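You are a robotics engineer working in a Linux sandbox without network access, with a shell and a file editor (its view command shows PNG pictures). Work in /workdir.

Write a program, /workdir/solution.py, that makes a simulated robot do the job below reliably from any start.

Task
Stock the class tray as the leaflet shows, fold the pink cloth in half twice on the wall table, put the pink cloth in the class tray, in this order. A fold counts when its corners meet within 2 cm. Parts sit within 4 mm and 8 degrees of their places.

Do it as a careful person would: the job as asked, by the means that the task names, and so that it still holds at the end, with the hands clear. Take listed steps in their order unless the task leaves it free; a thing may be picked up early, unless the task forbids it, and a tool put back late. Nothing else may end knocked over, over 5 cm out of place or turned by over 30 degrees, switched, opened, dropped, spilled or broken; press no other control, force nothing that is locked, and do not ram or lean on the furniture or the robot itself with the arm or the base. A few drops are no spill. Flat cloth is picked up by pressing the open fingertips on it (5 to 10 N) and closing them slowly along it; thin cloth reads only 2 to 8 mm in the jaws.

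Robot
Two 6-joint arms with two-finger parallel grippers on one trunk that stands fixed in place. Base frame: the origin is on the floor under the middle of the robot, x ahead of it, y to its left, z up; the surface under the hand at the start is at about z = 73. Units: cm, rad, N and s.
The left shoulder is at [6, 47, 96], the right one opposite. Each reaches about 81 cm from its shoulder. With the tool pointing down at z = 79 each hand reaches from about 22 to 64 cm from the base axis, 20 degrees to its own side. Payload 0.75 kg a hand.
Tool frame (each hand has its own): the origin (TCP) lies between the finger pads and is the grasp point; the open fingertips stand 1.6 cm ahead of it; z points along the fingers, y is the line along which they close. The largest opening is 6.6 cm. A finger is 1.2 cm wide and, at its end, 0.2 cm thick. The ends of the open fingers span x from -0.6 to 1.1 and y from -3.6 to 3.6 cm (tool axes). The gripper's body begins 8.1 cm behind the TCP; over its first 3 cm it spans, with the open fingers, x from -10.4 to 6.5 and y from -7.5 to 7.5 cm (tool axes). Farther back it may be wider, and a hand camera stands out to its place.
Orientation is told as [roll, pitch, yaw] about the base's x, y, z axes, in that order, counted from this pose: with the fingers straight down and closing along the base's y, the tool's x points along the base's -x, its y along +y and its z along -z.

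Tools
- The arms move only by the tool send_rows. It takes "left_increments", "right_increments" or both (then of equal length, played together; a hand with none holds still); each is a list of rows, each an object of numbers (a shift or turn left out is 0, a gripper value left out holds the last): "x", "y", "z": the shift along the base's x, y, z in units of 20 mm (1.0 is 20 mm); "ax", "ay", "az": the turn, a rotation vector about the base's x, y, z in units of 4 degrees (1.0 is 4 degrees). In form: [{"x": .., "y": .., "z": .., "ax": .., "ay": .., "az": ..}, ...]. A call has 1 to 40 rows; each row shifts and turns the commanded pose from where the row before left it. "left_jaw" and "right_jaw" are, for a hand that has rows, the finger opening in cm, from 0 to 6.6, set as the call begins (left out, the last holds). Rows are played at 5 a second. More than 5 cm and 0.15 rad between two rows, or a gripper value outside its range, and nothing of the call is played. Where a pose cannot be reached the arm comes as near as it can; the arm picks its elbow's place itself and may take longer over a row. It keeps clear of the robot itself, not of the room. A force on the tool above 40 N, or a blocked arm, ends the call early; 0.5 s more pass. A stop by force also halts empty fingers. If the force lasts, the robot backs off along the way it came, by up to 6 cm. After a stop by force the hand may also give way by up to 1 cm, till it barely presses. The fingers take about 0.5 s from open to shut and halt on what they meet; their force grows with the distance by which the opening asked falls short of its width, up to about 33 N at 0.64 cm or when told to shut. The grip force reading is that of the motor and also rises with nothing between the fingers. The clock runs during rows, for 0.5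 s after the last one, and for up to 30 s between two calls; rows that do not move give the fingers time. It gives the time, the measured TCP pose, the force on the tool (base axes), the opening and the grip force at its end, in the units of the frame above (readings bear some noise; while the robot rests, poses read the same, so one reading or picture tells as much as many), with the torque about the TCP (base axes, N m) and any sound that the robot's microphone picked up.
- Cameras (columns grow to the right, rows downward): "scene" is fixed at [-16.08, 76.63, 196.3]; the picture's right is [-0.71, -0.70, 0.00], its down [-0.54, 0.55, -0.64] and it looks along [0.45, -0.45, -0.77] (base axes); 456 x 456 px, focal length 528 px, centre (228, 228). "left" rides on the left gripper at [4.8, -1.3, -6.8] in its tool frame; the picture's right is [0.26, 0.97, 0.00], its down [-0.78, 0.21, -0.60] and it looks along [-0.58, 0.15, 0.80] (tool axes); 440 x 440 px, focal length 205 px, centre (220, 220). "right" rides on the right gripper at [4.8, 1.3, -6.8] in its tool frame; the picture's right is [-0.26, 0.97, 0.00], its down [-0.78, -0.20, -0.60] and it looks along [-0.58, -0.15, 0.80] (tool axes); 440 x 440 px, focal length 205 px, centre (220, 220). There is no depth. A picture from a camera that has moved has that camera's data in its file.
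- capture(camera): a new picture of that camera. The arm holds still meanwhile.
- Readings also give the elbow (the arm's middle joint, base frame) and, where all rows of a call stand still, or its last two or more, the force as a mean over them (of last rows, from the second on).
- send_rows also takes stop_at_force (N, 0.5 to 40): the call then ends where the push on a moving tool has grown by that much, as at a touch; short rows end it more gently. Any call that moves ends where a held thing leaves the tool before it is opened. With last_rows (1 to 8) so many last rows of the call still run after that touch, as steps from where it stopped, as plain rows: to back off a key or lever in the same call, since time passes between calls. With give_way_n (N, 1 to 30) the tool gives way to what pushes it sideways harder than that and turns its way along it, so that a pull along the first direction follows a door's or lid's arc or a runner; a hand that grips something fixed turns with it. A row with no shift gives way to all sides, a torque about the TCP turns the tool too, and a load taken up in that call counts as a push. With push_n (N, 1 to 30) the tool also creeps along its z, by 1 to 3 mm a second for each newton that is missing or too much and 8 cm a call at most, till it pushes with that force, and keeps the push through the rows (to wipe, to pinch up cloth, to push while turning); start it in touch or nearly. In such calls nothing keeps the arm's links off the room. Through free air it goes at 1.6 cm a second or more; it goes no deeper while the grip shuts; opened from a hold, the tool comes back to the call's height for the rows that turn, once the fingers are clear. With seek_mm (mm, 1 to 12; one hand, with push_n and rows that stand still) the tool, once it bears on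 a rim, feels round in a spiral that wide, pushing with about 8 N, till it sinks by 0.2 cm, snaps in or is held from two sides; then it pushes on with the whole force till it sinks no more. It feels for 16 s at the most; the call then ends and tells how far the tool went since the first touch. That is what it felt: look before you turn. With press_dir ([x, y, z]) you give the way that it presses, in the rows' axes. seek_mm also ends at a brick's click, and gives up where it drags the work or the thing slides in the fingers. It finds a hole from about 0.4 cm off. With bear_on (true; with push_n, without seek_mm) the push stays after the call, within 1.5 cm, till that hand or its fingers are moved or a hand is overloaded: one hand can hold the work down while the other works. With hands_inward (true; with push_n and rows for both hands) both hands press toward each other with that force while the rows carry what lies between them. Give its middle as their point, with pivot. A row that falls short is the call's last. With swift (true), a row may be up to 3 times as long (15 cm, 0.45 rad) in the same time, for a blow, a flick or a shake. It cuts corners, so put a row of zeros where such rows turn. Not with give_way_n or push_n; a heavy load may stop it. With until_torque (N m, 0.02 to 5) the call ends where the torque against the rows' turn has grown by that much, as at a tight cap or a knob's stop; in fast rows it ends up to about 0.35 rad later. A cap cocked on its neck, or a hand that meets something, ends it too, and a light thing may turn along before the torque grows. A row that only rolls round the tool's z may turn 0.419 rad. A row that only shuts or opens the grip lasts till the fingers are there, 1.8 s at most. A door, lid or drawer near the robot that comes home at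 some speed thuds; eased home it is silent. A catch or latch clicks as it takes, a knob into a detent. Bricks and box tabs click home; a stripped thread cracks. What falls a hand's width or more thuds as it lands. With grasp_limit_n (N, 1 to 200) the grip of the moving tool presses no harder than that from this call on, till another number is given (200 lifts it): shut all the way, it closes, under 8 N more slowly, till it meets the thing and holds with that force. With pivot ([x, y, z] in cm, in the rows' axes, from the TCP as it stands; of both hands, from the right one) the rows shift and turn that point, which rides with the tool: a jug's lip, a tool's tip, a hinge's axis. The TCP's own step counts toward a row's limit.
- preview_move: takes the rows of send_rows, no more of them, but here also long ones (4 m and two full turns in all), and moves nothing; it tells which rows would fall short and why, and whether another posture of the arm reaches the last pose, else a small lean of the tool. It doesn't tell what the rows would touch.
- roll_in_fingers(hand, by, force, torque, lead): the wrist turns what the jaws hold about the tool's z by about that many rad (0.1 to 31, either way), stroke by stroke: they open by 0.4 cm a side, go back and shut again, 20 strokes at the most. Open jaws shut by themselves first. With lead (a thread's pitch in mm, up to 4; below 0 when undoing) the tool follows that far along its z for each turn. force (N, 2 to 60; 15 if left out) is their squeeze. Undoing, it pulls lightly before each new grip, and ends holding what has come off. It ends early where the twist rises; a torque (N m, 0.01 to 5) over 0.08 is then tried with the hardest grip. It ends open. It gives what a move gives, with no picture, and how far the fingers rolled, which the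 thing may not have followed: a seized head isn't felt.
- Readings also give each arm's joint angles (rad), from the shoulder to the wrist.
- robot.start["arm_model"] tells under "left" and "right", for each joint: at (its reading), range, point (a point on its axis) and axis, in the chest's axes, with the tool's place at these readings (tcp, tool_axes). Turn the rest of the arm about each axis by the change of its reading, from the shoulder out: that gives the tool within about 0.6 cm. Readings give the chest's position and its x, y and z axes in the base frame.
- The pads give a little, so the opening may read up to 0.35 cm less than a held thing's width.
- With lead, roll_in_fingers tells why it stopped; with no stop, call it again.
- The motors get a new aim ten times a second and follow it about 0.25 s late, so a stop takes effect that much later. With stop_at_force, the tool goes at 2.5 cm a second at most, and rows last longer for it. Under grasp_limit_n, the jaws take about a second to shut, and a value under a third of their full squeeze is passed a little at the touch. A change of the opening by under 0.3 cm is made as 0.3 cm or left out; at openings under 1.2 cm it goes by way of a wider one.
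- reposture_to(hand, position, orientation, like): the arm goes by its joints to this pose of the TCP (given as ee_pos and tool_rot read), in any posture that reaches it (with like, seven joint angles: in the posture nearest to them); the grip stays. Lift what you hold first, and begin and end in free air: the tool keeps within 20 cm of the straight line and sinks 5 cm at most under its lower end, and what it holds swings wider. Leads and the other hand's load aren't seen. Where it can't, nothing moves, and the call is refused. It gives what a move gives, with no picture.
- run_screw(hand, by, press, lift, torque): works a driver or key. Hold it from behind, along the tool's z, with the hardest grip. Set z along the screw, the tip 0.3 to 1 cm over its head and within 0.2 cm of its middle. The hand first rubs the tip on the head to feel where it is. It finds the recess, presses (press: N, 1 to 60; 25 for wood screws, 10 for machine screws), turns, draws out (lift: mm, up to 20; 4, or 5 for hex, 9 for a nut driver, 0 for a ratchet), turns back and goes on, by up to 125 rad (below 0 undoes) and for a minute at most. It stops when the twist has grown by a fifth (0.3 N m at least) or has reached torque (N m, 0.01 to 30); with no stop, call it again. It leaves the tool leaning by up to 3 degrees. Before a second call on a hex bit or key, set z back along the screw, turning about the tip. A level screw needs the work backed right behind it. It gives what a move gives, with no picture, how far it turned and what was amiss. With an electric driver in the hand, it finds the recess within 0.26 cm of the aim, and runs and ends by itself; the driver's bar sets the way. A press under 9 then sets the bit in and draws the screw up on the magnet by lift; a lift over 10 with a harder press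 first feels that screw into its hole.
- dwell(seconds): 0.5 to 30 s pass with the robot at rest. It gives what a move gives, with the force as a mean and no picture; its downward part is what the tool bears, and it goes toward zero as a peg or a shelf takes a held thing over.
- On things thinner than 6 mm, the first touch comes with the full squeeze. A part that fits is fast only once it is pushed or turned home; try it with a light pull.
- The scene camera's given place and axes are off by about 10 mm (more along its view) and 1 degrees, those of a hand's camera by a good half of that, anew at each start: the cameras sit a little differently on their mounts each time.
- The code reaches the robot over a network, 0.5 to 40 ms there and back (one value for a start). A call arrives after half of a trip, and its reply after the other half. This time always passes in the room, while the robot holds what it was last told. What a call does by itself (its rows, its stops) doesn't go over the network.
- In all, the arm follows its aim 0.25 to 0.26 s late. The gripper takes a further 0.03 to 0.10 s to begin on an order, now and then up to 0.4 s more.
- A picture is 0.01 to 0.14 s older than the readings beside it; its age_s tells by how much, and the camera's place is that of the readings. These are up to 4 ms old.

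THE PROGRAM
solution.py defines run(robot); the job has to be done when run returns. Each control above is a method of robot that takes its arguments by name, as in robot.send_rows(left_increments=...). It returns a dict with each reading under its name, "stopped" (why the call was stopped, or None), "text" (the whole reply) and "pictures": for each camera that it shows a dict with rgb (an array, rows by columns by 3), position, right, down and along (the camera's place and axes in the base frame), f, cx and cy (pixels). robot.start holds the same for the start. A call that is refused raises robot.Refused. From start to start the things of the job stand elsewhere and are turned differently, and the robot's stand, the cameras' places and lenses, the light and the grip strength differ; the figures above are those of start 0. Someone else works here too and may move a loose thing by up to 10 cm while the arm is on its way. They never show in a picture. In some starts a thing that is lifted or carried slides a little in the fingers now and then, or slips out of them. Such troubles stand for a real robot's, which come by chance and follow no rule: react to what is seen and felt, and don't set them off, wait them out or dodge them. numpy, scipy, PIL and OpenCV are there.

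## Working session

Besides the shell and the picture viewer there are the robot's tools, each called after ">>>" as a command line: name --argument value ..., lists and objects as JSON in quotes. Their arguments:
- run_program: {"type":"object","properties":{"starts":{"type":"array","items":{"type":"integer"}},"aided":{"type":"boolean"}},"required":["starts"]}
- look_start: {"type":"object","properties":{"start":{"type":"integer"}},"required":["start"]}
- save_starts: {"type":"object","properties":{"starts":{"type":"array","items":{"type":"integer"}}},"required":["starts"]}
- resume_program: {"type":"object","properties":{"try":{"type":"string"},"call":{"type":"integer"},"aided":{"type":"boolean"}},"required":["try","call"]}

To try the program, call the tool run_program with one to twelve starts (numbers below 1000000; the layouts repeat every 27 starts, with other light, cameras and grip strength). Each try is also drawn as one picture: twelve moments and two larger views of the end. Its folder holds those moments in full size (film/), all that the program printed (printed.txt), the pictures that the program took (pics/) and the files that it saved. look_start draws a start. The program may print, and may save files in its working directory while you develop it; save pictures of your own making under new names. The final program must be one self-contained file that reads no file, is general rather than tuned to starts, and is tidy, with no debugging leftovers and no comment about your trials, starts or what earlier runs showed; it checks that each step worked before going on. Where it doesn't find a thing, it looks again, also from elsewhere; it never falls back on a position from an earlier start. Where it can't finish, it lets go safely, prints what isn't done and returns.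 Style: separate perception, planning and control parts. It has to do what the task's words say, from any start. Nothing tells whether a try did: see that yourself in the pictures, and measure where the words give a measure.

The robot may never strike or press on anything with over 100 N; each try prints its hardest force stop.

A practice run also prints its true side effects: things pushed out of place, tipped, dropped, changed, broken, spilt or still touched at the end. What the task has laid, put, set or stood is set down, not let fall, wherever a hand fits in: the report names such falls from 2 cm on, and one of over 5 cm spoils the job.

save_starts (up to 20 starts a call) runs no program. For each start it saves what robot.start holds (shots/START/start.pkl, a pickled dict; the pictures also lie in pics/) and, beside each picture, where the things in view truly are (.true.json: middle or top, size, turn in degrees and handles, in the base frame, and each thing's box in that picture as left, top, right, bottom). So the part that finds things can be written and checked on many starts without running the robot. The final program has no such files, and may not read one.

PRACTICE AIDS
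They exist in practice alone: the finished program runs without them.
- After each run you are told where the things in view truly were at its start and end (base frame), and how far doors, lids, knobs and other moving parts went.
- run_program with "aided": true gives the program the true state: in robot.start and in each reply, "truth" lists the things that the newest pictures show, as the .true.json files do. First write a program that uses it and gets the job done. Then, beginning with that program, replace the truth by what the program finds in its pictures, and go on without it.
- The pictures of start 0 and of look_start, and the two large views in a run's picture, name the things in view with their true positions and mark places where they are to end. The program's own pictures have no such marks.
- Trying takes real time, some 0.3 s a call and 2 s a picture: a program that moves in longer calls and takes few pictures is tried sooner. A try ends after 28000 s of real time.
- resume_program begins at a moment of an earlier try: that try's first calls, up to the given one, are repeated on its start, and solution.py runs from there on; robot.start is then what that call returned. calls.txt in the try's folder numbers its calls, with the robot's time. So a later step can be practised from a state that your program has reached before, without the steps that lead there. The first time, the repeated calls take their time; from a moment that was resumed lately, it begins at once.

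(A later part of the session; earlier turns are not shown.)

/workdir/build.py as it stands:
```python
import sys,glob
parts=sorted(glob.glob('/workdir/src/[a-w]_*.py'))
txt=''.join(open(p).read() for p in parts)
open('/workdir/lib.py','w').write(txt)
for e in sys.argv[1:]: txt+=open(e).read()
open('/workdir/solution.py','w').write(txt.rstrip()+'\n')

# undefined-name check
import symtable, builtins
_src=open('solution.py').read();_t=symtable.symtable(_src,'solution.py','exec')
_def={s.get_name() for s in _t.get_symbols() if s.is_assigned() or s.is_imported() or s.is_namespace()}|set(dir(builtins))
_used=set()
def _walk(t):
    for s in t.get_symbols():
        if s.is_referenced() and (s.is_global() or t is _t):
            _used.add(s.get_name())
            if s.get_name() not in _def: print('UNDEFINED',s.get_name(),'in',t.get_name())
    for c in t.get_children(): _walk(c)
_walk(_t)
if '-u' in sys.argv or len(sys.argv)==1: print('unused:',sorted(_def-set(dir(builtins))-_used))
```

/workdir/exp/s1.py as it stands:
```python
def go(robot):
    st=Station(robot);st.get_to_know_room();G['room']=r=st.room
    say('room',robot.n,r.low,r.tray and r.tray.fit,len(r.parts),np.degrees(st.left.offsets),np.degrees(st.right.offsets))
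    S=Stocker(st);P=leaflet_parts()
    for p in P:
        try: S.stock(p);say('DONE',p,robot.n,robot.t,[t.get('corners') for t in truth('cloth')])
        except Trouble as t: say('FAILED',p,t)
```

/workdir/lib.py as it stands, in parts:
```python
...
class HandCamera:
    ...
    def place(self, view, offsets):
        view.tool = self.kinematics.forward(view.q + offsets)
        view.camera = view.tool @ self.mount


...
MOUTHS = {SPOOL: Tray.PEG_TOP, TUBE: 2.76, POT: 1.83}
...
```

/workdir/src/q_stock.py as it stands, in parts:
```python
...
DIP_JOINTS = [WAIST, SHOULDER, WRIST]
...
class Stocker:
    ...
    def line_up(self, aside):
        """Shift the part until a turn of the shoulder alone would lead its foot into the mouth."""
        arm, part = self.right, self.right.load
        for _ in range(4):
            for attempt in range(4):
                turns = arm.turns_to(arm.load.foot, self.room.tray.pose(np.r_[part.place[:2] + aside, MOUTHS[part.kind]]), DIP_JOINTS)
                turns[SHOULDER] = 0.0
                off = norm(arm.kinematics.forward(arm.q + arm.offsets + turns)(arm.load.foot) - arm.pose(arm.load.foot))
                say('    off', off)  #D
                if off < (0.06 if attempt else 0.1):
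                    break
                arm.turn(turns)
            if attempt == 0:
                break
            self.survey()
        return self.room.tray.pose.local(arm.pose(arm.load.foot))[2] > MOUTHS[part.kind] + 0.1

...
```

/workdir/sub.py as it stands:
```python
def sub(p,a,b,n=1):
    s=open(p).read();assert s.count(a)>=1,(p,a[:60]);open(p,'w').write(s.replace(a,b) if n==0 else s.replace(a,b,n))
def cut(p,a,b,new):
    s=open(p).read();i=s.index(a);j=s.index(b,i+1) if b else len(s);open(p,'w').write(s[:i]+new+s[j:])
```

```bash
cd /workdir && cat src/h_plan.py && python build.py exp/dbg.py exp/s1.py
```

```text
# ======================================================================================
# Planning: grasps, places and routes
# ======================================================================================

TRAVEL_Z = TABLE_Z + 8.7
GRIP_HEIGHT = {SPOOL: -0.1, TUBE: 2.2, POT: 0.8}
MOUTHS = {SPOOL: Tray.PEG_TOP, TUBE: 2.76, POT: 1.83}
BEST_PITCH = {SPOOL: radians(20), TUBE: radians(35), POT: radians(30)}


def grid(xs, ys, zs):
    return np.stack(np.meshgrid(xs, ys, zs), -1).reshape(-1, 3)


@lru_cache
def hand_points(opening):
    """Points on the gripper, in its frame."""
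    fingers = [grid(np.linspace(-0.5 - 0.3 * back, 1.05 + 0.17 * back, 4),
                    np.outer([-1, 1], opening / 2 + np.array([0, 0.3 + 0.41 * back])).ravel(), [1.6 - back])
               for back in (0, 0.5, 1, 1.5, 2, 2.6, 3.3, 4, 5, 6, 7, 8.3)]
    return np.vstack([*fingers,
                      grid([-2.6, 0, 2.6], np.linspace(-7.5, 7.5, 11), [-8.1, -11.1]),
                      grid([-10.4, -8, -5.5], [-2.5, 0, 2.5], [-8.1, -10.5, -13]),
                      grid([3.5, 5, 6.5], [-3, -1, 1, 3], [-6.5, -8.1, -10.5]),
                      grid([-4, 4], [-4, 0, 4], [-14, -17, -20, -23])])


class Room:
    """All that is known of the table and of what stands on it."""

    def __init__(self, low, high, board, leaflet):
        self.low, self.high, self.board, self.leaflet = low, high, board, leaflet
        self.tray = self.cloth = self.spots = None
        self.parts, self.stocked = {}, []

    def seated(self, part):
        return replace(part, centre=self.tray.pose(part.place + part.kind.half * UP), axis=self.tray.pose.R[:, 2])

    def is_seated(self, part):
        miss = self.tray.pose.local(part.foot) - part.place
        return norm(miss[:2]) < 0.45 and abs(miss[2]) < 0.55 and part.axis[2] > 0.985

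    def things(self, skip=None):
        loose = [part for part in self.parts.values() if skip is None or part.colour != skip.colour]
        return loose + [self.seated(part) for part in self.stocked]

    def floors(self):
        table = Box(Pose([0, 0, 0]), self.low - 5 * UP, self.high)
        return [table] + [thing.solids()[0] for thing in (self.board, self.tray) if thing]

    def obstacles(self, skip=None):
        origin = Pose([0, 0, 0])
        solids = [Box(origin, (self.high[0] - 0.3, -99, 0), (120, 99, 200)), Box(origin, (-30, -40, 0), (17, 40, 83))]
        solids += [self.leaflet] if self.leaflet else []
        solids += [solid for thing in (self.board, self.tray) if thing for solid in thing.solids()[1:]]
        return solids + [solid for part in self.things(skip) for solid in part.solids()]


def distances(solids, points):
    low, high = points.min(0), points.max(0)
    near = [s for s in solids if norm(s.centre - np.clip(s.centre, low, high)) < s.size + 3]
    return np.min([s.distance(points) for s in near] + [np.full(len(points), 9.0)], 0)


def clearance(pose, opening, obstacles, floors=()):
    """The room round the hand, less an allowance that grows with the distance from the fingertips."""
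    local = hand_points(opening)
    points, allowance = pose(local), 0.06 * (1.6 - local[:, 2])
    room = (distances(obstacles, points) - allowance).min()
    return -1.0 if floors and (distances(floors, points) - allowance).min() < 0 else room


def posture_cost(kinematics, pose):
    """How awkward a pose and the lift from it are for the arm; infinite if out of reach."""
    if pose.R[2, 2] > -0.55 or abs(pose.R[2, 1]) > 0.36:
        return np.inf
    lifted = pose.shifted(9 * UP)
    span = max(kinematics.wrist_range(pose), kinematics.wrist_range(lifted))
    if span > 59.7:
        return np.inf
    q = kinematics.inverse(pose)
    spare, bend = np.minimum(q - kinematics.LOW, kinematics.HIGH - q), min(q[4], kinematics.inverse(lifted)[4])
    if spare.min() < 0.04 or bend < 0.1:
        return np.inf
    return (0.1 * max(span - 54, 0) ** 2 + 8 * np.maximum(0.3 - spare, 0).max() + 6 * max(0.35 - bend, 0)
            + 0.5 * q[3] ** 2 + 0.1 * q[5] ** 2 + 8 * pose.R[2, 1] ** 2)


def crowding_cost(room):
    return np.inf if room < -0.15 else 6 * max(1.2 - room, 0) ** 3


def axis_frame(axis):
    first, second = across(axis)
    return np.c_[first, second, axis]


def spins(part):
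    """Frames with z along the part's axis; for a lying part, only those whose x is about vertical."""
    if part.upright:
        return [axis_frame(part.axis) @ rot_z(a) for a in np.radians(np.arange(0, 360, 10))]
    side = unit(np.cross(UP, part.axis))
    level = np.c_[np.cross(side, part.axis), side, part.axis]
    return [level @ rot_z(a) for a in np.radians([-20, -10, 0, 10, 20, 160, 170, 180, 190, 200])]


Move = namedtuple("Move", "cost pose opening", defaults=(np.inf, None, 0.0))


def best_move(moves):
    return min(moves, key=lambda move: move.cost, default=Move())


def plan_grasp(kinematics, room, part, pitch):
    """The best way to take a part with the fingers at this angle to its axis."""
    obstacles, floors, kind, moves = room.obstacles(part), room.floors(), part.kind, []
    height = GRIP_HEIGHT[kind] if abs(pitch) < 1.0 else 0.0
    for frame in spins(part):
        axes = frame @ tool_axes(0, pitch)
        pose = Pose(part.centre + height * part.axis - axes @ PAD, axes)
        cost = posture_cost(kinematics, pose)
        if cost == np.inf:
            continue
        for spare in (2.1, 1.2):
            opening = min(2 * kind.radius + spare, 6.6)
            tips = np.vstack([pose(hand_points(width)[:16]) for width in (opening, 2 * kind.radius)])
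            rise = max((0.75 if part.upright else 0.2) - distances(floors, tips).min(), 0)
            lifted = pose.shifted(rise * unit(UP - axes[2, 1] * axes[:, 1]))
            bite = (lifted(hand_points(0)[:16]) - part.centre)[:, 2].min() - (0.4 if part.upright else -0.2) * min(kind.half, 1)
            if bite < 0 or (part.upright and kind is not SPOOL):
                gap = clearance(lifted, opening, obstacles, floors)
                moves.append(Move(cost + crowding_cost(gap) + 0.8 * (2.1 - spare) + 0.5 * rise, lifted, opening))
    return best_move(moves)


def holding_poses(held, goal):
    """Tool poses that bring a held part (given in the tool's frame) to the goal."""
    frame = axis_frame(held.axis)
    if not goal.upright:
        side = unit(np.cross(held.axis, np.cross([0, 1, 0], held.axis)))
        frame = np.c_[np.cross(side, held.axis), side, held.axis]
    return [Pose(goal.centre - spin @ frame.T @ held.centre, spin @ frame.T) for spin in spins(goal)]


def plan_release(kinematics, room, held, goals, heights=(0.0,), present=None):
    """The best pose for letting go at one of the goals (cost, part); the part may be let go a little high."""
    obstacles, moves = room.obstacles(held), []
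    floors = [Box(floor.pose.shifted(-0.25 * UP), -floor.half, floor.half) for floor in room.floors()]
    for goal_cost, goal in goals:
        for pose in holding_poses(held, goal):
            cost = goal_cost + posture_cost(kinematics, pose)
            if present and norm(present.p - pose.p) < 12:
                cost += min(10 * present.gap(pose)[1], 2.0)
            for height, spare in product(heights, (2.1, 0.8)) if cost < np.inf else ():
                opening, raised = min(2 * held.kind.radius + spare, 6.6), pose.shifted(height * UP)
                gap = clearance(raised, opening, obstacles, floors)
                fall_cost = 2 * height + 40 * (height > 2)
                moves.append(Move(cost + crowding_cost(gap) + fall_cost + 0.3 * (2.1 - spare), raised, opening))
    return best_move(moves)


def release_heights(part):
    return (0.0, 0.6, 1.2, 1.7, 2.4) if part.kind is SPOOL else (0.0,)


def plan_carry(kinematics, room, part, goals, heights=(0.0,)):
    """The grasp that suits both where the part is and where it is to go."""
    moves = []
    for pitch in np.radians(np.arange(-20, 51, 5) if part.upright else np.arange(40, 141, 10)):
        grasp = plan_grasp(kinematics, room, part, pitch)
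        cost = grasp.cost + 3 * (pitch - BEST_PITCH[part.kind]) ** 2 * part.upright
        if cost < best_move(moves).cost:
            release = plan_release(kinematics, room, part.moved(grasp.pose.inverse()), goals, heights)
            moves.append(grasp._replace(cost=cost + release.cost))
    return best_move(moves)


def relay_spot(room, shoulders, part):
    """A smooth, free spot on the cloth that both hands reach."""
    points, creases = room.spots
    span = np.max([norm((points - shoulder)[:, :2], axis=1) for shoulder in shoulders], 0)
    room_round = distances(room.obstacles(part), points + UP)
    return points[np.argmin(span + 500 * creases + 3 * np.maximum(7 - room_round, 0))]


def relay_goals(part, spot):
    """Standing on the spot, or else lying there, best with the cap toward the robot."""
    goals = [(0.0, replace(part, centre=spot + part.kind.half * UP, axis=UP))]
    if not part.upright:
        goals += [(10 + 2 * turn ** 2, replace(part, centre=spot + part.kind.radius * UP, axis=heading(pi + turn)))
                  for turn in np.radians(np.arange(-180, 180, 20))]
    return goals


def looks_round(kinematics, room, point):
    """Poses from which the hand's camera sees the surroundings of a point from several sides."""
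    away, poses = (point - kinematics.shoulder) * [1, 1, 0], []
    for short, aside in ((5, -8), (5, 8), (15, 5), (15, -5)):
        azimuth = bearing(away) + aside / norm(away)
        for span in np.clip(norm(away) - short, 28, 60) - np.arange(0, 20, 3):
            lean = radians(np.interp(span, (50, 60), (-12, 15)))
            pose = Pose(kinematics.shoulder + span * heading(azimuth) - 4 * UP, tool_axes(azimuth, lean))
            if kinematics.reaches(pose) and clearance(pose, 6.6, room.obstacles()) > 1.5:
                poses.append(pose)
                break
    return poses


def raised(pose, load=None):
    """The pose, lifted until the hand and its load are above all that stands on the table."""
    points = hand_points(6.6) if load is None else np.vstack([hand_points(6.6), load.hull()])
    return pose.shifted(max(TRAVEL_Z - pose(points)[:, 2].min(), 0) * UP)


def plan_route(kinematics, room, start, goal, load=None):
    """Poses from above the start to above the goal, swung by the joints and drawn in where needed."""
    ends = [raised(start, load), raised(goal, load)]
    first, last = (kinematics.inverse(pose) for pose in ends)
    count = max(2, ceil(abs(last - first).max() / 0.15))
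    obstacles, routes = room.obstacles(load), []
    for inward in (0, 5, 10, 16):
        route = []
        for share in np.arange(1, count) / count:
            pose = kinematics.forward(first + share * (last - first))
            pull = inward * min(1, 3 * share, 3 - 3 * share) * unit((kinematics.shoulder - pose.p) * [1, 1, 0])
            route.append(raised(pose.shifted(pull), load))
        routes.append((min(min(clearance(pose, 6.6, obstacles) for pose in route), 1.0) - 0.01 * inward, route))
    return [ends[0], *max(routes, key=lambda route: route[0])[1], ends[1]]
```

>>> run_program --starts '[0,1,6,11]' --aided true

```text
start 0: the program ran to its end; ended at 98 s after 84 calls; force stops 0; side effects: class pot0 is still touched; picture: runs/055_start0/film.png
truly, at the start (base frame, cm): class tray middle [53.4, -29.7, 76.4], turned -93.0 degrees; ribbon spool middle [43.7, 37.9, 74.5], turned 152.0 degrees; ribbon spool middle [48.1, 51.1, 74.2], turned -62.0 degrees; ribbon spool middle [45.3, 25.8, 73.9], turned 90.0 degrees; ribbon spool middle [36.4, 48.5, 74.4], turned -161.0 degrees; ribbon spool middle [73.2, 49.2, 73.9], turned -35.0 degrees; stamen tube middle [35.3, 34.2, 76.4], turned -33.0 degrees; stamen tube middle [38.0, 26.5, 73.9], turned 175.0 degrees; stamen tube middle [51.9, 33.8, 77.0], turned -110.0 degrees; stamen tube middle [72.5, 34.0, 76.4], turned -66.0 degrees; tint pot middle [57.7, 36.3, 75.7], turned -70.0 degrees; tint pot middle [59.5, 43.9, 75.7], turned 123.0 degrees; pink cloth middle [49.1, 2.8, 73.1], its own corners [[35.4, 19.5, 73.1], [35.0, -13.7, 73.1], [62.6, -13.5, 73.1], [63.2, 18.7, 73.1]], 98% lying open; wall table top [56.0, 5.0, 73.0], turned -90.0 degrees; class tray top [47.6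, -29.4, 73.5], turned -93.0 degrees
truly, at the end (base frame, cm): class tray middle [53.4, -29.7, 76.4], turned -93.0 degrees; ribbon spool middle [43.7, 37.9, 74.5], turned 152.0 degrees; ribbon spool middle [48.1, 51.1, 74.2], turned -62.0 degrees; ribbon spool middle [36.4, 48.5, 74.4], turned -161.0 degrees; ribbon spool middle [73.2, 49.2, 73.9], turned -35.0 degrees; stamen tube middle [35.3, 34.2, 76.4], turned -33.0 degrees; stamen tube middle [38.0, 26.5, 73.9], turned 175.0 degrees; stamen tube middle [51.9, 33.8, 77.0], turned -110.0 degrees; stamen tube middle [72.5, 34.0, 76.4], turned -66.0 degrees; tint pot middle [67.3, -28.3, 77.7], turned -135.0 degrees; tint pot middle [59.5, 43.9, 75.7], turned 123.0 degrees; pink cloth middle [49.1, 2.8, 73.1], its own corners [[35.4, 19.5, 73.1], [35.0, -13.7, 73.1], [62.6, -13.5, 73.1], [63.2, 18.7, 73.1]], 98% lying open; wall table top [56.0, 5.0, 73.0], turned -90.0 degrees; class tray top [47.6, -29.4, 73.5], turned -93.0 degrees; parts board middle [52.2, 39.5, 74.1], turned -90.0 degrees; leaflet middle [72.6, 7.3, 87.7], turned -88.0 degrees

start 1: the program ran to its end; ended at 103 s after 84 calls; force stops 0; side effects: class pot0 is still touched; class pot0 does not stay where it was left; picture: runs/055_start1/film.png
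truly, at the start (base frame, cm): class tray middle [58.3, -30.8, 76.4], turned -88.0 degrees; ribbon spool middle [35.8, 43.5, 74.3], turned 88.0 degrees; ribbon spool middle [53.8, 51.9, 73.9], turned 106.0 degrees; ribbon spool middle [40.4, 51.0, 74.2], turned -170.0 degrees; ribbon spool middle [48.6, 32.9, 74.5], turned -166.0 degrees; ribbon spool middle [40.9, 26.0, 73.9], turned -171.0 degrees; stamen tube middle [75.9, 39.3, 76.4], turned 57.0 degrees; stamen tube middle [56.9, 26.5, 73.9], turned 169.0 degrees; stamen tube middle [60.5, 52.0, 76.4], turned 2.0 degrees; stamen tube middle [47.2, 26.2, 76.4], turned -57.0 degrees; tint pot middle [74.5, 48.4, 75.1], turned 117.0 degrees; tint pot middle [53.3, 39.5, 75.7], turned 139.0 degrees; pink cloth middle [51.6, 3.7, 73.1], its own corners [[36.9, 19.6, 73.1], [38.5, -13.7, 73.1], [66.3, -11.8, 73.4], [64.8, 20.3, 73.1]], 100% lying open; wall table top [56.0, 5.0, 73.0], turned -90.0 degrees; class tray top [52.6, -31.0, 73.5], turned -88.0 degrees; parts board middle [52.2, 39.5, 74.1], turned -90.0 degrees
truly, at the end (base frame, cm): class tray middle [58.3, -30.8, 76.4], turned -88.0 degrees; ribbon spool middle [35.8, 43.5, 74.3], turned 88.0 degrees; ribbon spool middle [53.8, 51.9, 73.9], turned 106.0 degrees; ribbon spool middle [40.4, 51.0, 74.2], turned -170.0 degrees; ribbon spool middle [48.6, 32.9, 74.5], turned -166.0 degrees; ribbon spool middle [40.9, 26.0, 73.9], turned -171.0 degrees; stamen tube middle [75.9, 39.3, 76.4], turned 57.0 degrees; stamen tube middle [56.9, 26.5, 73.9], turned 169.0 degrees; stamen tube middle [60.5, 52.0, 76.4], turned 2.0 degrees; stamen tube middle [47.2, 26.2, 76.4], turned -57.0 degrees; tint pot middle [72.1, -28.4, 78.3], turned -62.0 degrees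; tint pot middle [53.3, 39.5, 75.7], turned 139.0 degrees; pink cloth middle [51.6, 3.7, 73.1], its own corners [[36.9, 19.6, 73.1], [38.5, -13.7, 73.1], [66.3, -11.8, 73.4], [64.8, 20.3, 73.1]], 100% lying open; class tray top [52.6, -31.0, 73.5], turned -88.0 degrees; parts board middle [52.2, 39.5, 74.1], turned -90.0 degrees; leaflet middle [72.0, 7.3, 87.7], turned -90.0 degrees

start 6: the program ran to its end; ended at 100 s after 84 calls; force stops 0; side effects: class pot0 is still touched; picture: runs/055_start6/film.png
truly, at the start (base frame, cm): class tray middle [54.1, -35.1, 76.4], turned 96.0 degrees; ribbon spool middle [31.1, 22.8, 74.2], turned 25.0 degrees; ribbon spool middle [40.9, 46.0, 74.2], turned -35.0 degrees; ribbon spool middle [30.4, 37.5, 74.3], turned -5.0 degrees; ribbon spool middle [69.5, 35.1, 73.9], turned -56.0 degrees; ribbon spool middle [54.4, 47.5, 73.9], turned -151.0 degrees; stamen tube middle [44.8, 29.5, 77.0], turned 24.0 degrees; stamen tube middle [66.1, 31.8, 73.8], turned 87.0 degrees; stamen tube middle [53.5, 26.3, 77.0], turned -6.0 degrees; stamen tube middle [44.4, 35.8, 77.0], turned -97.0 degrees; tint pot middle [32.3, 30.1, 75.7], turned -103.0 degrees; tint pot middle [68.1, 42.4, 75.1], turned -100.0 degrees; pink cloth middle [45.7, 1.5, 73.1], its own corners [[31.8, 18.0, 73.1], [31.7, -15.2, 73.1], [59.4, -14.6, 73.1], [59.6, 17.5, 73.1]], 98% lying open; wall table top [51.0, 0.0, 73.0], turned -90.0 degrees; class tray top [59.8, -34.5, 73.5], turned 96.0 degrees; parts board middle [47.2, 34.5, 74.1], turned -90.0 degrees
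truly, at the end (base frame, cm): class tray middle [54.1, -35.1, 76.4], turned 96.0 degrees; ribbon spool middle [31.1, 22.8, 74.2], turned 25.0 degrees; ribbon spool middle [40.9, 46.0, 74.2], turned -35.0 degrees; ribbon spool middle [30.4, 37.5, 74.3], turned -5.0 degrees; ribbon spool middle [69.5, 35.1, 73.9], turned -56.0 degrees; ribbon spool middle [54.4, 47.5, 73.9], turned -151.0 degrees; stamen tube middle [44.8, 29.5, 77.0], turned 24.0 degrees; stamen tube middle [66.1, 31.8, 73.8], turned 87.0 degrees; stamen tube middle [53.5, 26.3, 77.0], turned -6.0 degrees; stamen tube middle [44.4, 35.8, 77.0], turned -97.0 degrees; tint pot middle [40.4, -38.9, 78.3], turned 116.0 degrees; tint pot middle [68.1, 42.4, 75.1], turned -100.0 degrees; pink cloth middle [45.7, 1.5, 73.1], its own corners [[31.8, 18.0, 73.1], [31.7, -15.2, 73.1], [59.4, -14.6, 73.1], [59.6, 17.5, 73.1]], 98% lying open; wall table top [51.0, 0.0, 73.0], turned -90.0 degrees; class tray top [59.8, -34.5, 73.5], turned 96.0 degrees; parts board middle [47.2, 34.5, 74.1], turned -90.0 degrees

start 11: the program ran to its end; ended at 107 s after 86 calls; force stops 0; side effects: class pot0 is still touched; picture: runs/055_start11/film.png
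truly, at the start (base frame, cm): class tray middle [49.5, -26.5, 76.4], turned -91.0 degrees; ribbon spool middle [32.8, 58.8, 73.9], turned -67.0 degrees; ribbon spool middle [41.3, 57.9, 73.9], turned 71.0 degrees; ribbon spool middle [29.8, 48.5, 74.2], turned 97.0 degrees; ribbon spool middle [67.4, 44.4, 73.9], turned 114.0 degrees; ribbon spool middle [36.9, 45.5, 74.5], turned -173.0 degrees; stamen tube middle [56.1, 43.2, 77.0], turned -44.0 degrees; stamen tube middle [46.2, 46.2, 77.0], turned 144.0 degrees; stamen tube middle [61.6, 50.9, 77.0], turned -179.0 degrees; stamen tube middle [47.2, 30.2, 76.4], turned 177.0 degrees; tint pot middle [32.6, 31.5, 74.3], turned -171.0 degrees; tint pot middle [56.9, 56.0, 75.1], turned -115.0 degrees; pink cloth middle [44.3, 8.7, 73.1], its own corners [[29.0, 24.0, 73.1], [31.8, -9.1, 73.1], [59.3, -6.2, 73.1], [56.8, 25.8, 73.1]], 99% lying open; wall table top [51.1, 10.0, 73.0], turned -90.0 degrees; class tray top [43.7, -26.5, 73.5], turned -91.0 degrees; leaflet middle [68.4, 9.2, 87.7], turned -89.0 degrees
truly, at the end (base frame, cm): class tray middle [49.5, -26.5, 76.4], turned -91.0 degrees; ribbon spool middle [32.8, 58.8, 73.9], turned -67.0 degrees; ribbon spool middle [41.3, 57.9, 73.9], turned 71.0 degrees; ribbon spool middle [29.8, 48.5, 74.2], turned 97.0 degrees; ribbon spool middle [67.4, 44.4, 73.9], turned 114.0 degrees; ribbon spool middle [36.9, 45.5, 74.5], turned -173.0 degrees; stamen tube middle [56.1, 43.2, 77.0], turned -44.0 degrees; stamen tube middle [46.2, 46.2, 77.0], turned 144.0 degrees; stamen tube middle [61.6, 50.9, 77.0], turned -179.0 degrees; stamen tube middle [47.2, 30.2, 76.4], turned 177.0 degrees; tint pot middle [63.5, -24.6, 78.2], turned -150.0 degrees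; tint pot middle [56.9, 56.0, 75.1], turned -115.0 degrees; pink cloth middle [44.3, 8.7, 73.1], its own corners [[29.0, 24.0, 73.1], [31.8, -9.1, 73.1], [59.3, -6.2, 73.1], [56.8, 25.8, 73.1]], 99% lying open; class tray top [43.7, -26.5, 73.5], turned -91.0 degrees; parts board middle [47.2, 44.5, 74.1], turned -90.0 degrees; leaflet middle [68.4, 9.2, 87.7], turned -89.0 degrees
```

```bash
cd /workdir && tail -25 runs/055_start0/out.txt
```

```text
  74 sight [38.78  0.8  74.84] fit 0.88 t-e [-0.08 -0.    0.36] 0
  76 sight [38.79  0.79 74.81] fit 0.83 t-e [-0.09  0.01  0.39] 0
  at [0.05 0.02 0.1 ]
  width 2.60 7.00 [0.06 0.1  0.14]
  squeezed 2.54 31.50
  hover purple pot [-29.99  27.63  -0.65] lean 0.66 cost 0.7 lean 29 az 30 open 4.8
  82 held [ 67.23 -27.88  83.73] fit 0.83 0.03 [ 0.88 -0.02  1.64] t-e [-0.03 -0.12  0.07] 1
    REL pot [-0.23  0.03  0.46] [53.4, -29.7] -93.00 0.85
  hover purple pot [-0.08  0.22  6.42] lean 0.33 cost 0.8 lean 29 az 30 open 4.8
  84 held [ 67.28 -28.21  77.66] fit 0.75 0.05 [ 0.89 -0.07  1.62] t-e [ 0.02 -0.09  0.04] 2
    REL pot [-0.13  0.04  0.4 ] [53.4, -29.7] -93.00 0.77
  hover purple pot [-0.13 -0.03  0.37] lean 0.90 cost 0.9 lean 29 az 29 open 4.8
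~~~~~^^^^^^
  File "solution.py", line 1764, in insert
    if self.line_up(aside) and self.dip():
       ~~~~~~~~~~~~^^^^^^^
  File "solution.py", line 1802, in line_up
    turns = arm.turns_to(arm.load.foot, self.room.tray.pose(np.r_[part.place[:2] + aside, MOUTHS[part.kind]]), DIP_JOINTS)
                                        ~~~~~~~~~~~~~~~~~~~^^^^^^^^^^^^^^^^^^^^^^^^^^^^^^^^^^^^^^^^^^^^^^^^^^
  File "solution.py", line 79, in __call__
    return np.asarray(points, float) @ self.R.T + self.p
           ~~~~~~~~~~~~~~~~~~~~~~~~~~^~~~~~~~~~
ValueError: matmul: Input operand 1 has a mismatch in its core dimension 0, with gufunc signature (n?,k),(k,m?)->(n?,m?) (size 3 is different from 5)

end 84 98.20 90.77 6.50
```

```bash
cd /workdir && grep -n "place" src/d_parts.py | head -20; grep -n "def leaflet_parts" -A16 src/*.py
```

```text
28:    """`tone` is brightness against the table, redness and blueness; `place` is the foot's in the tray."""
32:    place: tuple
56:        return replace(self, centre=pose(self.centre), axis=pose.R @ self.axis)
60:    """The parts in the leaflet's order; places are (toward the rack, left, up) from the tray's middle."""
172:            return replace(start, fit=0.0)
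175:        part = replace(start, centre=start.centre + total[:3], axis=rot(total[3:6]) @ start.axis)
176:    return replace(part, fit=np.mean(weights * np.exp(-0.5 * ((misses - slopes @ step) / 0.8) ** 2)))
217:def likely_places(views, kind, low, high, floors, lying=True):
248:        found[lying] += [replace(part, centre=points[i, j], axis=axis, fit=scores[i, j]) for i, j in cells]
285:    maps = [m for m in likely_places([view], part.kind, part.centre - radius, part.centre + radius, [floor], not part.upright)
287:    starts = [part] + [replace(part, centre=guess.centre) for guess in guesses(part, maps)]
313:    ends = [fit_part(replace(part, axis=way * part.axis), views, freedom(part), (3, 2, 2)) for way in (1, -1)]
src/d_parts.py:59:def leaflet_parts():
src/d_parts.py-60-    """The parts in the leaflet's order; places are (toward the rack, left, up) from the tray's middle."""
src/d_parts.py-61-    return [Part("purple", POT, (-0.15, 0.44, 0.73), (14.03, 2.19, 0.5)),
src/d_parts.py-62-            Part("brown", POT, (-0.5, 0.35, -0.26), (14.03, -2.19, 0.5)),
src/d_parts.py-63-            Part("green", SPOOL, (-0.45, -0.64, -0.46), (13.54, 7.8, 0.5)),
src/d_parts.py-64-            Part("white", SPOOL, (0.45, 0.02, 0.02), (13.54, -7.8, 0.5)),
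src/d_parts.py-65-            Part("red", SPOOL, (-0.45, 1.09, 0.13), (13.54, 7.8, 2.3)),
src/d_parts.py-66-            Part("yellow", SPOOL, (0.0, 0.17, -1.18), (13.54, -7.8, 2.3)),
src/d_parts.py-67-            Part("grey", SPOOL, (0.05, 0.0, 0.07), (13.54, 7.8, 4.1)),
src/d_parts.py-68-            Part("black", TUBE, (-1.0, 0.0, 0.07), (8.26, 6.9, 0.5)),
src/d_parts.py-69-            Part("orange", TUBE, (-0.1, 0.53, -0.75), (8.26, 2.3, 0.5)),
src/d_parts.py-70-            Part("cream", TUBE, (0.4, 0.05, -0.13), (8.26, -2.3, 0.5)),
src/d_parts.py-71-            Part("pink", TUBE, (0.3, 0.46, 0.26), (8.26, -6.9, 0.5))]
src/d_parts.py-72-
src/d_parts.py-73-
src/d_parts.py-74-def tones(rgb):
src/d_parts.py-75-    logs = np.log(rgb + np.float32(6))
```

```bash
cd /workdir && python - <<'E'
from sub import *
sub('src/q_stock.py',"np.r_[part.place[:2] + aside, MOUTHS[part.kind]]), DIP_JOINTS)","mouth + [*aside, 0]), DIP_JOINTS)")
sub('src/q_stock.py',"""        arm, part = self.right, self.right.load
        for _ in range(4):
            for attempt""","""        arm, part = self.right, self.right.load
        mouth = np.r_[part.place[:2], MOUTHS[part.kind]]
        for _ in range(4):
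            for attempt""")
E
python build.py exp/dbg.py exp/s1.py; cat > exp/s2.py <<'E'
E
sed -n 1,60p src/d_parts.py
```

```text
# ======================================================================================
# Perception: spools, tubes and pots
# ======================================================================================

@dataclass(frozen=True)
class Kind:
    """A round thing: sections (radius, from, to) along its axis, and circles drawn on its faces."""
    name: str
    sections: tuple
    circles: tuple = ()

    @property
    def radius(self):
        return self.sections[-1][0]

    @property
    def half(self):
        return self.sections[-1][2]


SPOOL = Kind("spool", ((2.28, -0.9, 0.9),), (1.105, 0.47))
TUBE = Kind("tube", ((0.77, -3.4, 2.0), (0.873, 2.0, 3.4)))
POT = Kind("pot", ((1.23, -2.1, 0.85), (1.33, 0.85, 2.1)))


@dataclass(eq=False)
class Part:
    """`tone` is brightness against the table, redness and blueness; `place` is the foot's in the tray."""
    colour: str
    kind: Kind
    tone: tuple
    place: tuple
    centre: np.ndarray = None
    axis: np.ndarray = None
    fit: float = 0.0

    def __str__(self):
        return f"{self.colour} {self.kind.name}"

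    @property
    def foot(self):
        return self.centre - self.kind.half * self.axis

    @property
    def upright(self):
        return self.axis[2] > 0.8

    def solids(self):
        return [Cylinder(self.centre, self.axis, *section) for section in self.kind.sections]

    def hull(self, margin=0.0):
        rim = (self.kind.radius + margin) * circle(12)[:, :2] @ across(self.axis)
        return np.vstack([self.centre + rim + end * (self.kind.half + margin) * self.axis for end in (-1, 0, 1)])

    def moved(self, pose):
        return replace(self, centre=pose(self.centre), axis=pose.R @ self.axis)


def leaflet_parts():
    """The parts in the leaflet's order; places are (toward the rack, left, up) from the tray's middle."""
```

>>> run_program --starts '[0,1,6,11]' --aided true

```text
start 0: the program ran to its end; ended at 998 s after 960 calls; force stops 0; side effects: none; picture: runs/056_start0/film.png
truly, at the start (base frame, cm): class tray middle [53.4, -29.7, 76.4], turned -93.0 degrees; ribbon spool middle [43.7, 37.9, 74.5], turned 152.0 degrees; ribbon spool middle [48.1, 51.1, 74.2], turned -62.0 degrees; ribbon spool middle [45.3, 25.8, 73.9], turned 90.0 degrees; ribbon spool middle [36.4, 48.5, 74.4], turned -161.0 degrees; ribbon spool middle [73.2, 49.2, 73.9], turned -35.0 degrees; stamen tube middle [35.3, 34.2, 76.4], turned -33.0 degrees; stamen tube middle [38.0, 26.5, 73.9], turned 175.0 degrees; stamen tube middle [51.9, 33.8, 77.0], turned -110.0 degrees; stamen tube middle [72.5, 34.0, 76.4], turned -66.0 degrees; tint pot middle [57.7, 36.3, 75.7], turned -70.0 degrees; tint pot middle [59.5, 43.9, 75.7], turned 123.0 degrees; pink cloth middle [49.1, 2.8, 73.1], its own corners [[35.4, 19.5, 73.1], [35.0, -13.7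, 73.1], [62.6, -13.5, 73.1], [63.2, 18.7, 73.1]], 98% lying open; wall table top [56.0, 5.0, 73.0], turned -90.0 degrees; class tray top [47.6, -29.4, 73.5], turned -93.0 degrees
truly, at the end (base frame, cm): class tray middle [48.6, -31.8, 76.4], turned -94.0 degrees; ribbon spool middle [62.6, -24.9, 74.7], turned 34.0 degrees; ribbon spool middle [61.6, -40.4, 74.7], turned 148.0 degrees; ribbon spool middle [62.6, -24.8, 76.5], turned 52.0 degrees; ribbon spool middle [61.6, -40.4, 76.5], turned -56.0 degrees; ribbon spool middle [62.6, -24.9, 78.3], turned -72.0 degrees; stamen tube middle [57.2, -25.4, 77.2], turned -84.0 degrees; stamen tube middle [57.0, -30.0, 77.2], turned 175.0 degrees; stamen tube middle [56.6, -34.6, 77.2], turned -159.0 degrees; stamen tube middle [56.3, -39.2, 77.2], turned -96.0 degrees; tint pot middle [62.8, -30.4, 75.9], turned -138.0 degrees; tint pot middle [62.5, -34.8, 75.9], turned 63.0 degrees; pink cloth middle [49.2, 2.7, 73.1], its own corners [[35.4, 19.6, 73.1], [35.2, -13.8, 73.1], [62.8, -13.6, 73.1], [63.3, 18.8, 73.1]], 99% lying open; wall table top [56.0, 5.0, 73.0], turned -90.0 degrees; class tray top [42.9, -31.4, 73.5], turned -94.0 degrees; parts board middle [52.2, 39.5, 74.1], turned -90.0 degrees

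start 1: the program ran to its end; ended at 652 s after 549 calls; force stops 0; side effects: none; picture: runs/056_start1/film.png
truly, at the start (base frame, cm): class tray middle [58.3, -30.8, 76.4], turned -88.0 degrees; ribbon spool middle [35.8, 43.5, 74.3], turned 88.0 degrees; ribbon spool middle [53.8, 51.9, 73.9], turned 106.0 degrees; ribbon spool middle [40.4, 51.0, 74.2], turned -170.0 degrees; ribbon spool middle [48.6, 32.9, 74.5], turned -166.0 degrees; ribbon spool middle [40.9, 26.0, 73.9], turned -171.0 degrees; stamen tube middle [75.9, 39.3, 76.4], turned 57.0 degrees; stamen tube middle [56.9, 26.5, 73.9], turned 169.0 degrees; stamen tube middle [60.5, 52.0, 76.4], turned 2.0 degrees; stamen tube middle [47.2, 26.2, 76.4], turned -57.0 degrees; tint pot middle [74.5, 48.4, 75.1], turned 117.0 degrees; tint pot middle [53.3, 39.5, 75.7], turned 139.0 degrees; pink cloth middle [51.6, 3.7, 73.1], its own corners [[36.9, 19.6, 73.1], [38.5, -13.7, 73.1], [66.3, -11.8, 73.4], [64.8, 20.3, 73.1]], 100% lying open; wall table top [56.0, 5.0, 73.0], turned -90.0 degrees; class tray top [52.6, -31.0, 73.5], turned -88.0 degrees; parts board middle [52.2, 39.5, 74.1], turned -90.0 degrees
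truly, at the end (base frame, cm): class tray middle [57.2, -31.2, 76.4], turned -89.0 degrees; ribbon spool middle [70.5, -23.2, 74.7], turned 77.0 degrees; ribbon spool middle [70.8, -38.8, 74.7], turned -23.0 degrees; ribbon spool middle [70.5, -23.2, 76.5], turned -33.0 degrees; ribbon spool middle [70.8, -38.8, 76.5], turned -165.0 degrees; ribbon spool middle [70.6, -23.2, 78.3], turned 62.0 degrees; stamen tube middle [65.2, -24.2, 77.2], turned -82.0 degrees; stamen tube middle [65.3, -28.8, 77.2], turned 127.0 degrees; stamen tube middle [65.4, -33.4, 77.2], turned -66.0 degrees; stamen tube middle [65.5, -38.0, 77.2], turned -97.0 degrees; tint pot middle [71.2, -28.8, 75.9], turned -66.0 degrees; tint pot middle [71.3, -33.2, 75.9], turned 13.0 degrees; pink cloth middle [58.1, -15.6, 74.7], its own corners [[46.5, -19.8, 73.1], [53.7, -21.1, 75.0], [66.5, -16.3, 73.1], [51.4, 0.5, 73.1]], 46% lying open; wall table top [56.0, 5.0, 73.0], turned -90.0 degrees; class tray top [51.4, -31.3, 73.5], turned -89.0 degrees; parts board middle [52.2, 39.5, 74.1], turned -90.0 degrees

start 6: the program ran to its end; ended at 1964 s after 2100 calls; force stops 0; side effects: none; picture: runs/056_start6/film.png
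truly, at the start (base frame, cm): class tray middle [54.1, -35.1, 76.4], turned 96.0 degrees; ribbon spool middle [31.1, 22.8, 74.2], turned 25.0 degrees; ribbon spool middle [40.9, 46.0, 74.2], turned -35.0 degrees; ribbon spool middle [30.4, 37.5, 74.3], turned -5.0 degrees; ribbon spool middle [69.5, 35.1, 73.9], turned -56.0 degrees; ribbon spool middle [54.4, 47.5, 73.9], turned -151.0 degrees; stamen tube middle [44.8, 29.5, 77.0], turned 24.0 degrees; stamen tube middle [66.1, 31.8, 73.8], turned 87.0 degrees; stamen tube middle [53.5, 26.3, 77.0], turned -6.0 degrees; stamen tube middle [44.4, 35.8, 77.0], turned -97.0 degrees; tint pot middle [32.3, 30.1, 75.7], turned -103.0 degrees; tint pot middle [68.1, 42.4, 75.1], turned -100.0 degrees; pink cloth middle [45.7, 1.5, 73.1], its own corners [[31.8, 18.0, 73.1], [31.7, -15.2, 73.1], [59.4, -14.6, 73.1], [59.6, 17.5, 73.1]], 98% lying open; wall table top [51.0, 0.0, 73.0], turned -90.0 degrees; class tray top [59.8, -34.5, 73.5], turned 96.0 degrees; parts board middle [47.2, 34.5, 74.1], turned -90.0 degrees
truly, at the end (base frame, cm): class tray middle [53.3, -35.3, 76.4], turned 96.0 degrees; ribbon spool middle [39.0, -29.0, 76.6], turned -163.0 degrees; stamen tube middle [36.4, -0.8, 76.4], turned -169.0 degrees; tint pot middle [39.1, -34.6, 75.9], turned 6.0 degrees; pink cloth middle [46.6, -21.4, 74.7], its own corners [[34.0, -24.9, 75.0], [35.9, -25.4, 73.1], [59.4, -21.2, 73.1], [49.8, -6.2, 73.1]], 37% lying open; wall table top [51.0, 0.0, 73.0], turned -90.0 degrees; class tray top [59.0, -34.7, 73.5], turned 96.0 degrees; parts board middle [47.0, 34.5, 74.1], turned -90.0 degrees; leaflet middle [68.1, 1.4, 87.7], turned -88.0 degrees

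start 11: the program ran to its end; ended at 822 s after 734 calls; force stops 0; side effects: none; picture: runs/056_start11/film.png
truly, at the start (base frame, cm): class tray middle [49.5, -26.5, 76.4], turned -91.0 degrees; ribbon spool middle [32.8, 58.8, 73.9], turned -67.0 degrees; ribbon spool middle [41.3, 57.9, 73.9], turned 71.0 degrees; ribbon spool middle [29.8, 48.5, 74.2], turned 97.0 degrees; ribbon spool middle [67.4, 44.4, 73.9], turned 114.0 degrees; ribbon spool middle [36.9, 45.5, 74.5], turned -173.0 degrees; stamen tube middle [56.1, 43.2, 77.0], turned -44.0 degrees; stamen tube middle [46.2, 46.2, 77.0], turned 144.0 degrees; stamen tube middle [61.6, 50.9, 77.0], turned -179.0 degrees; stamen tube middle [47.2, 30.2, 76.4], turned 177.0 degrees; tint pot middle [32.6, 31.5, 74.3], turned -171.0 degrees; tint pot middle [56.9, 56.0, 75.1], turned -115.0 degrees; pink cloth middle [44.3, 8.7, 73.1], its own corners [[29.0, 24.0, 73.1], [31.8, -9.1, 73.1], [59.3, -6.2, 73.1], [56.8, 25.8, 73.1]], 99% lying open; wall table top [51.1, 10.0, 73.0], turned -90.0 degrees; class tray top [43.7, -26.5, 73.5], turned -91.0 degrees; leaflet middle [68.4, 9.2, 87.7], turned -89.0 degrees
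truly, at the end (base frame, cm): class tray middle [49.7, -26.1, 76.4], turned -91.0 degrees; ribbon spool middle [63.3, -18.6, 74.7], turned -96.0 degrees; ribbon spool middle [63.1, -34.1, 74.7], turned 1.0 degrees; ribbon spool middle [63.2, -18.5, 76.5], turned -96.0 degrees; ribbon spool middle [63.1, -34.1, 76.5], turned -37.0 degrees; ribbon spool middle [63.2, -18.5, 78.3], turned 92.0 degrees; stamen tube middle [58.0, -19.4, 77.4], turned -125.0 degrees; stamen tube middle [57.9, -23.9, 77.2], turned 84.0 degrees; stamen tube middle [57.8, -28.5, 77.2], turned 101.0 degrees; stamen tube middle [57.8, -33.2, 77.2], turned 118.0 degrees; tint pot middle [63.7, -24.1, 75.9], turned -152.0 degrees; tint pot middle [63.6, -28.4, 75.9], turned -174.0 degrees; pink cloth middle [55.9, -7.4, 74.4], its own corners [[40.3, -14.3, 75.3], [58.8, -14.3, 76.5], [59.9, -11.1, 73.1], [50.0, 11.1, 73.1]], 55% lying open; class tray top [43.9, -26.0, 73.5], turned -91.0 degrees; parts board middle [47.2, 44.5, 74.1], turned -90.0 degrees; leaflet middle [68.4, 9.2, 87.7], turned -89.0 degrees
```

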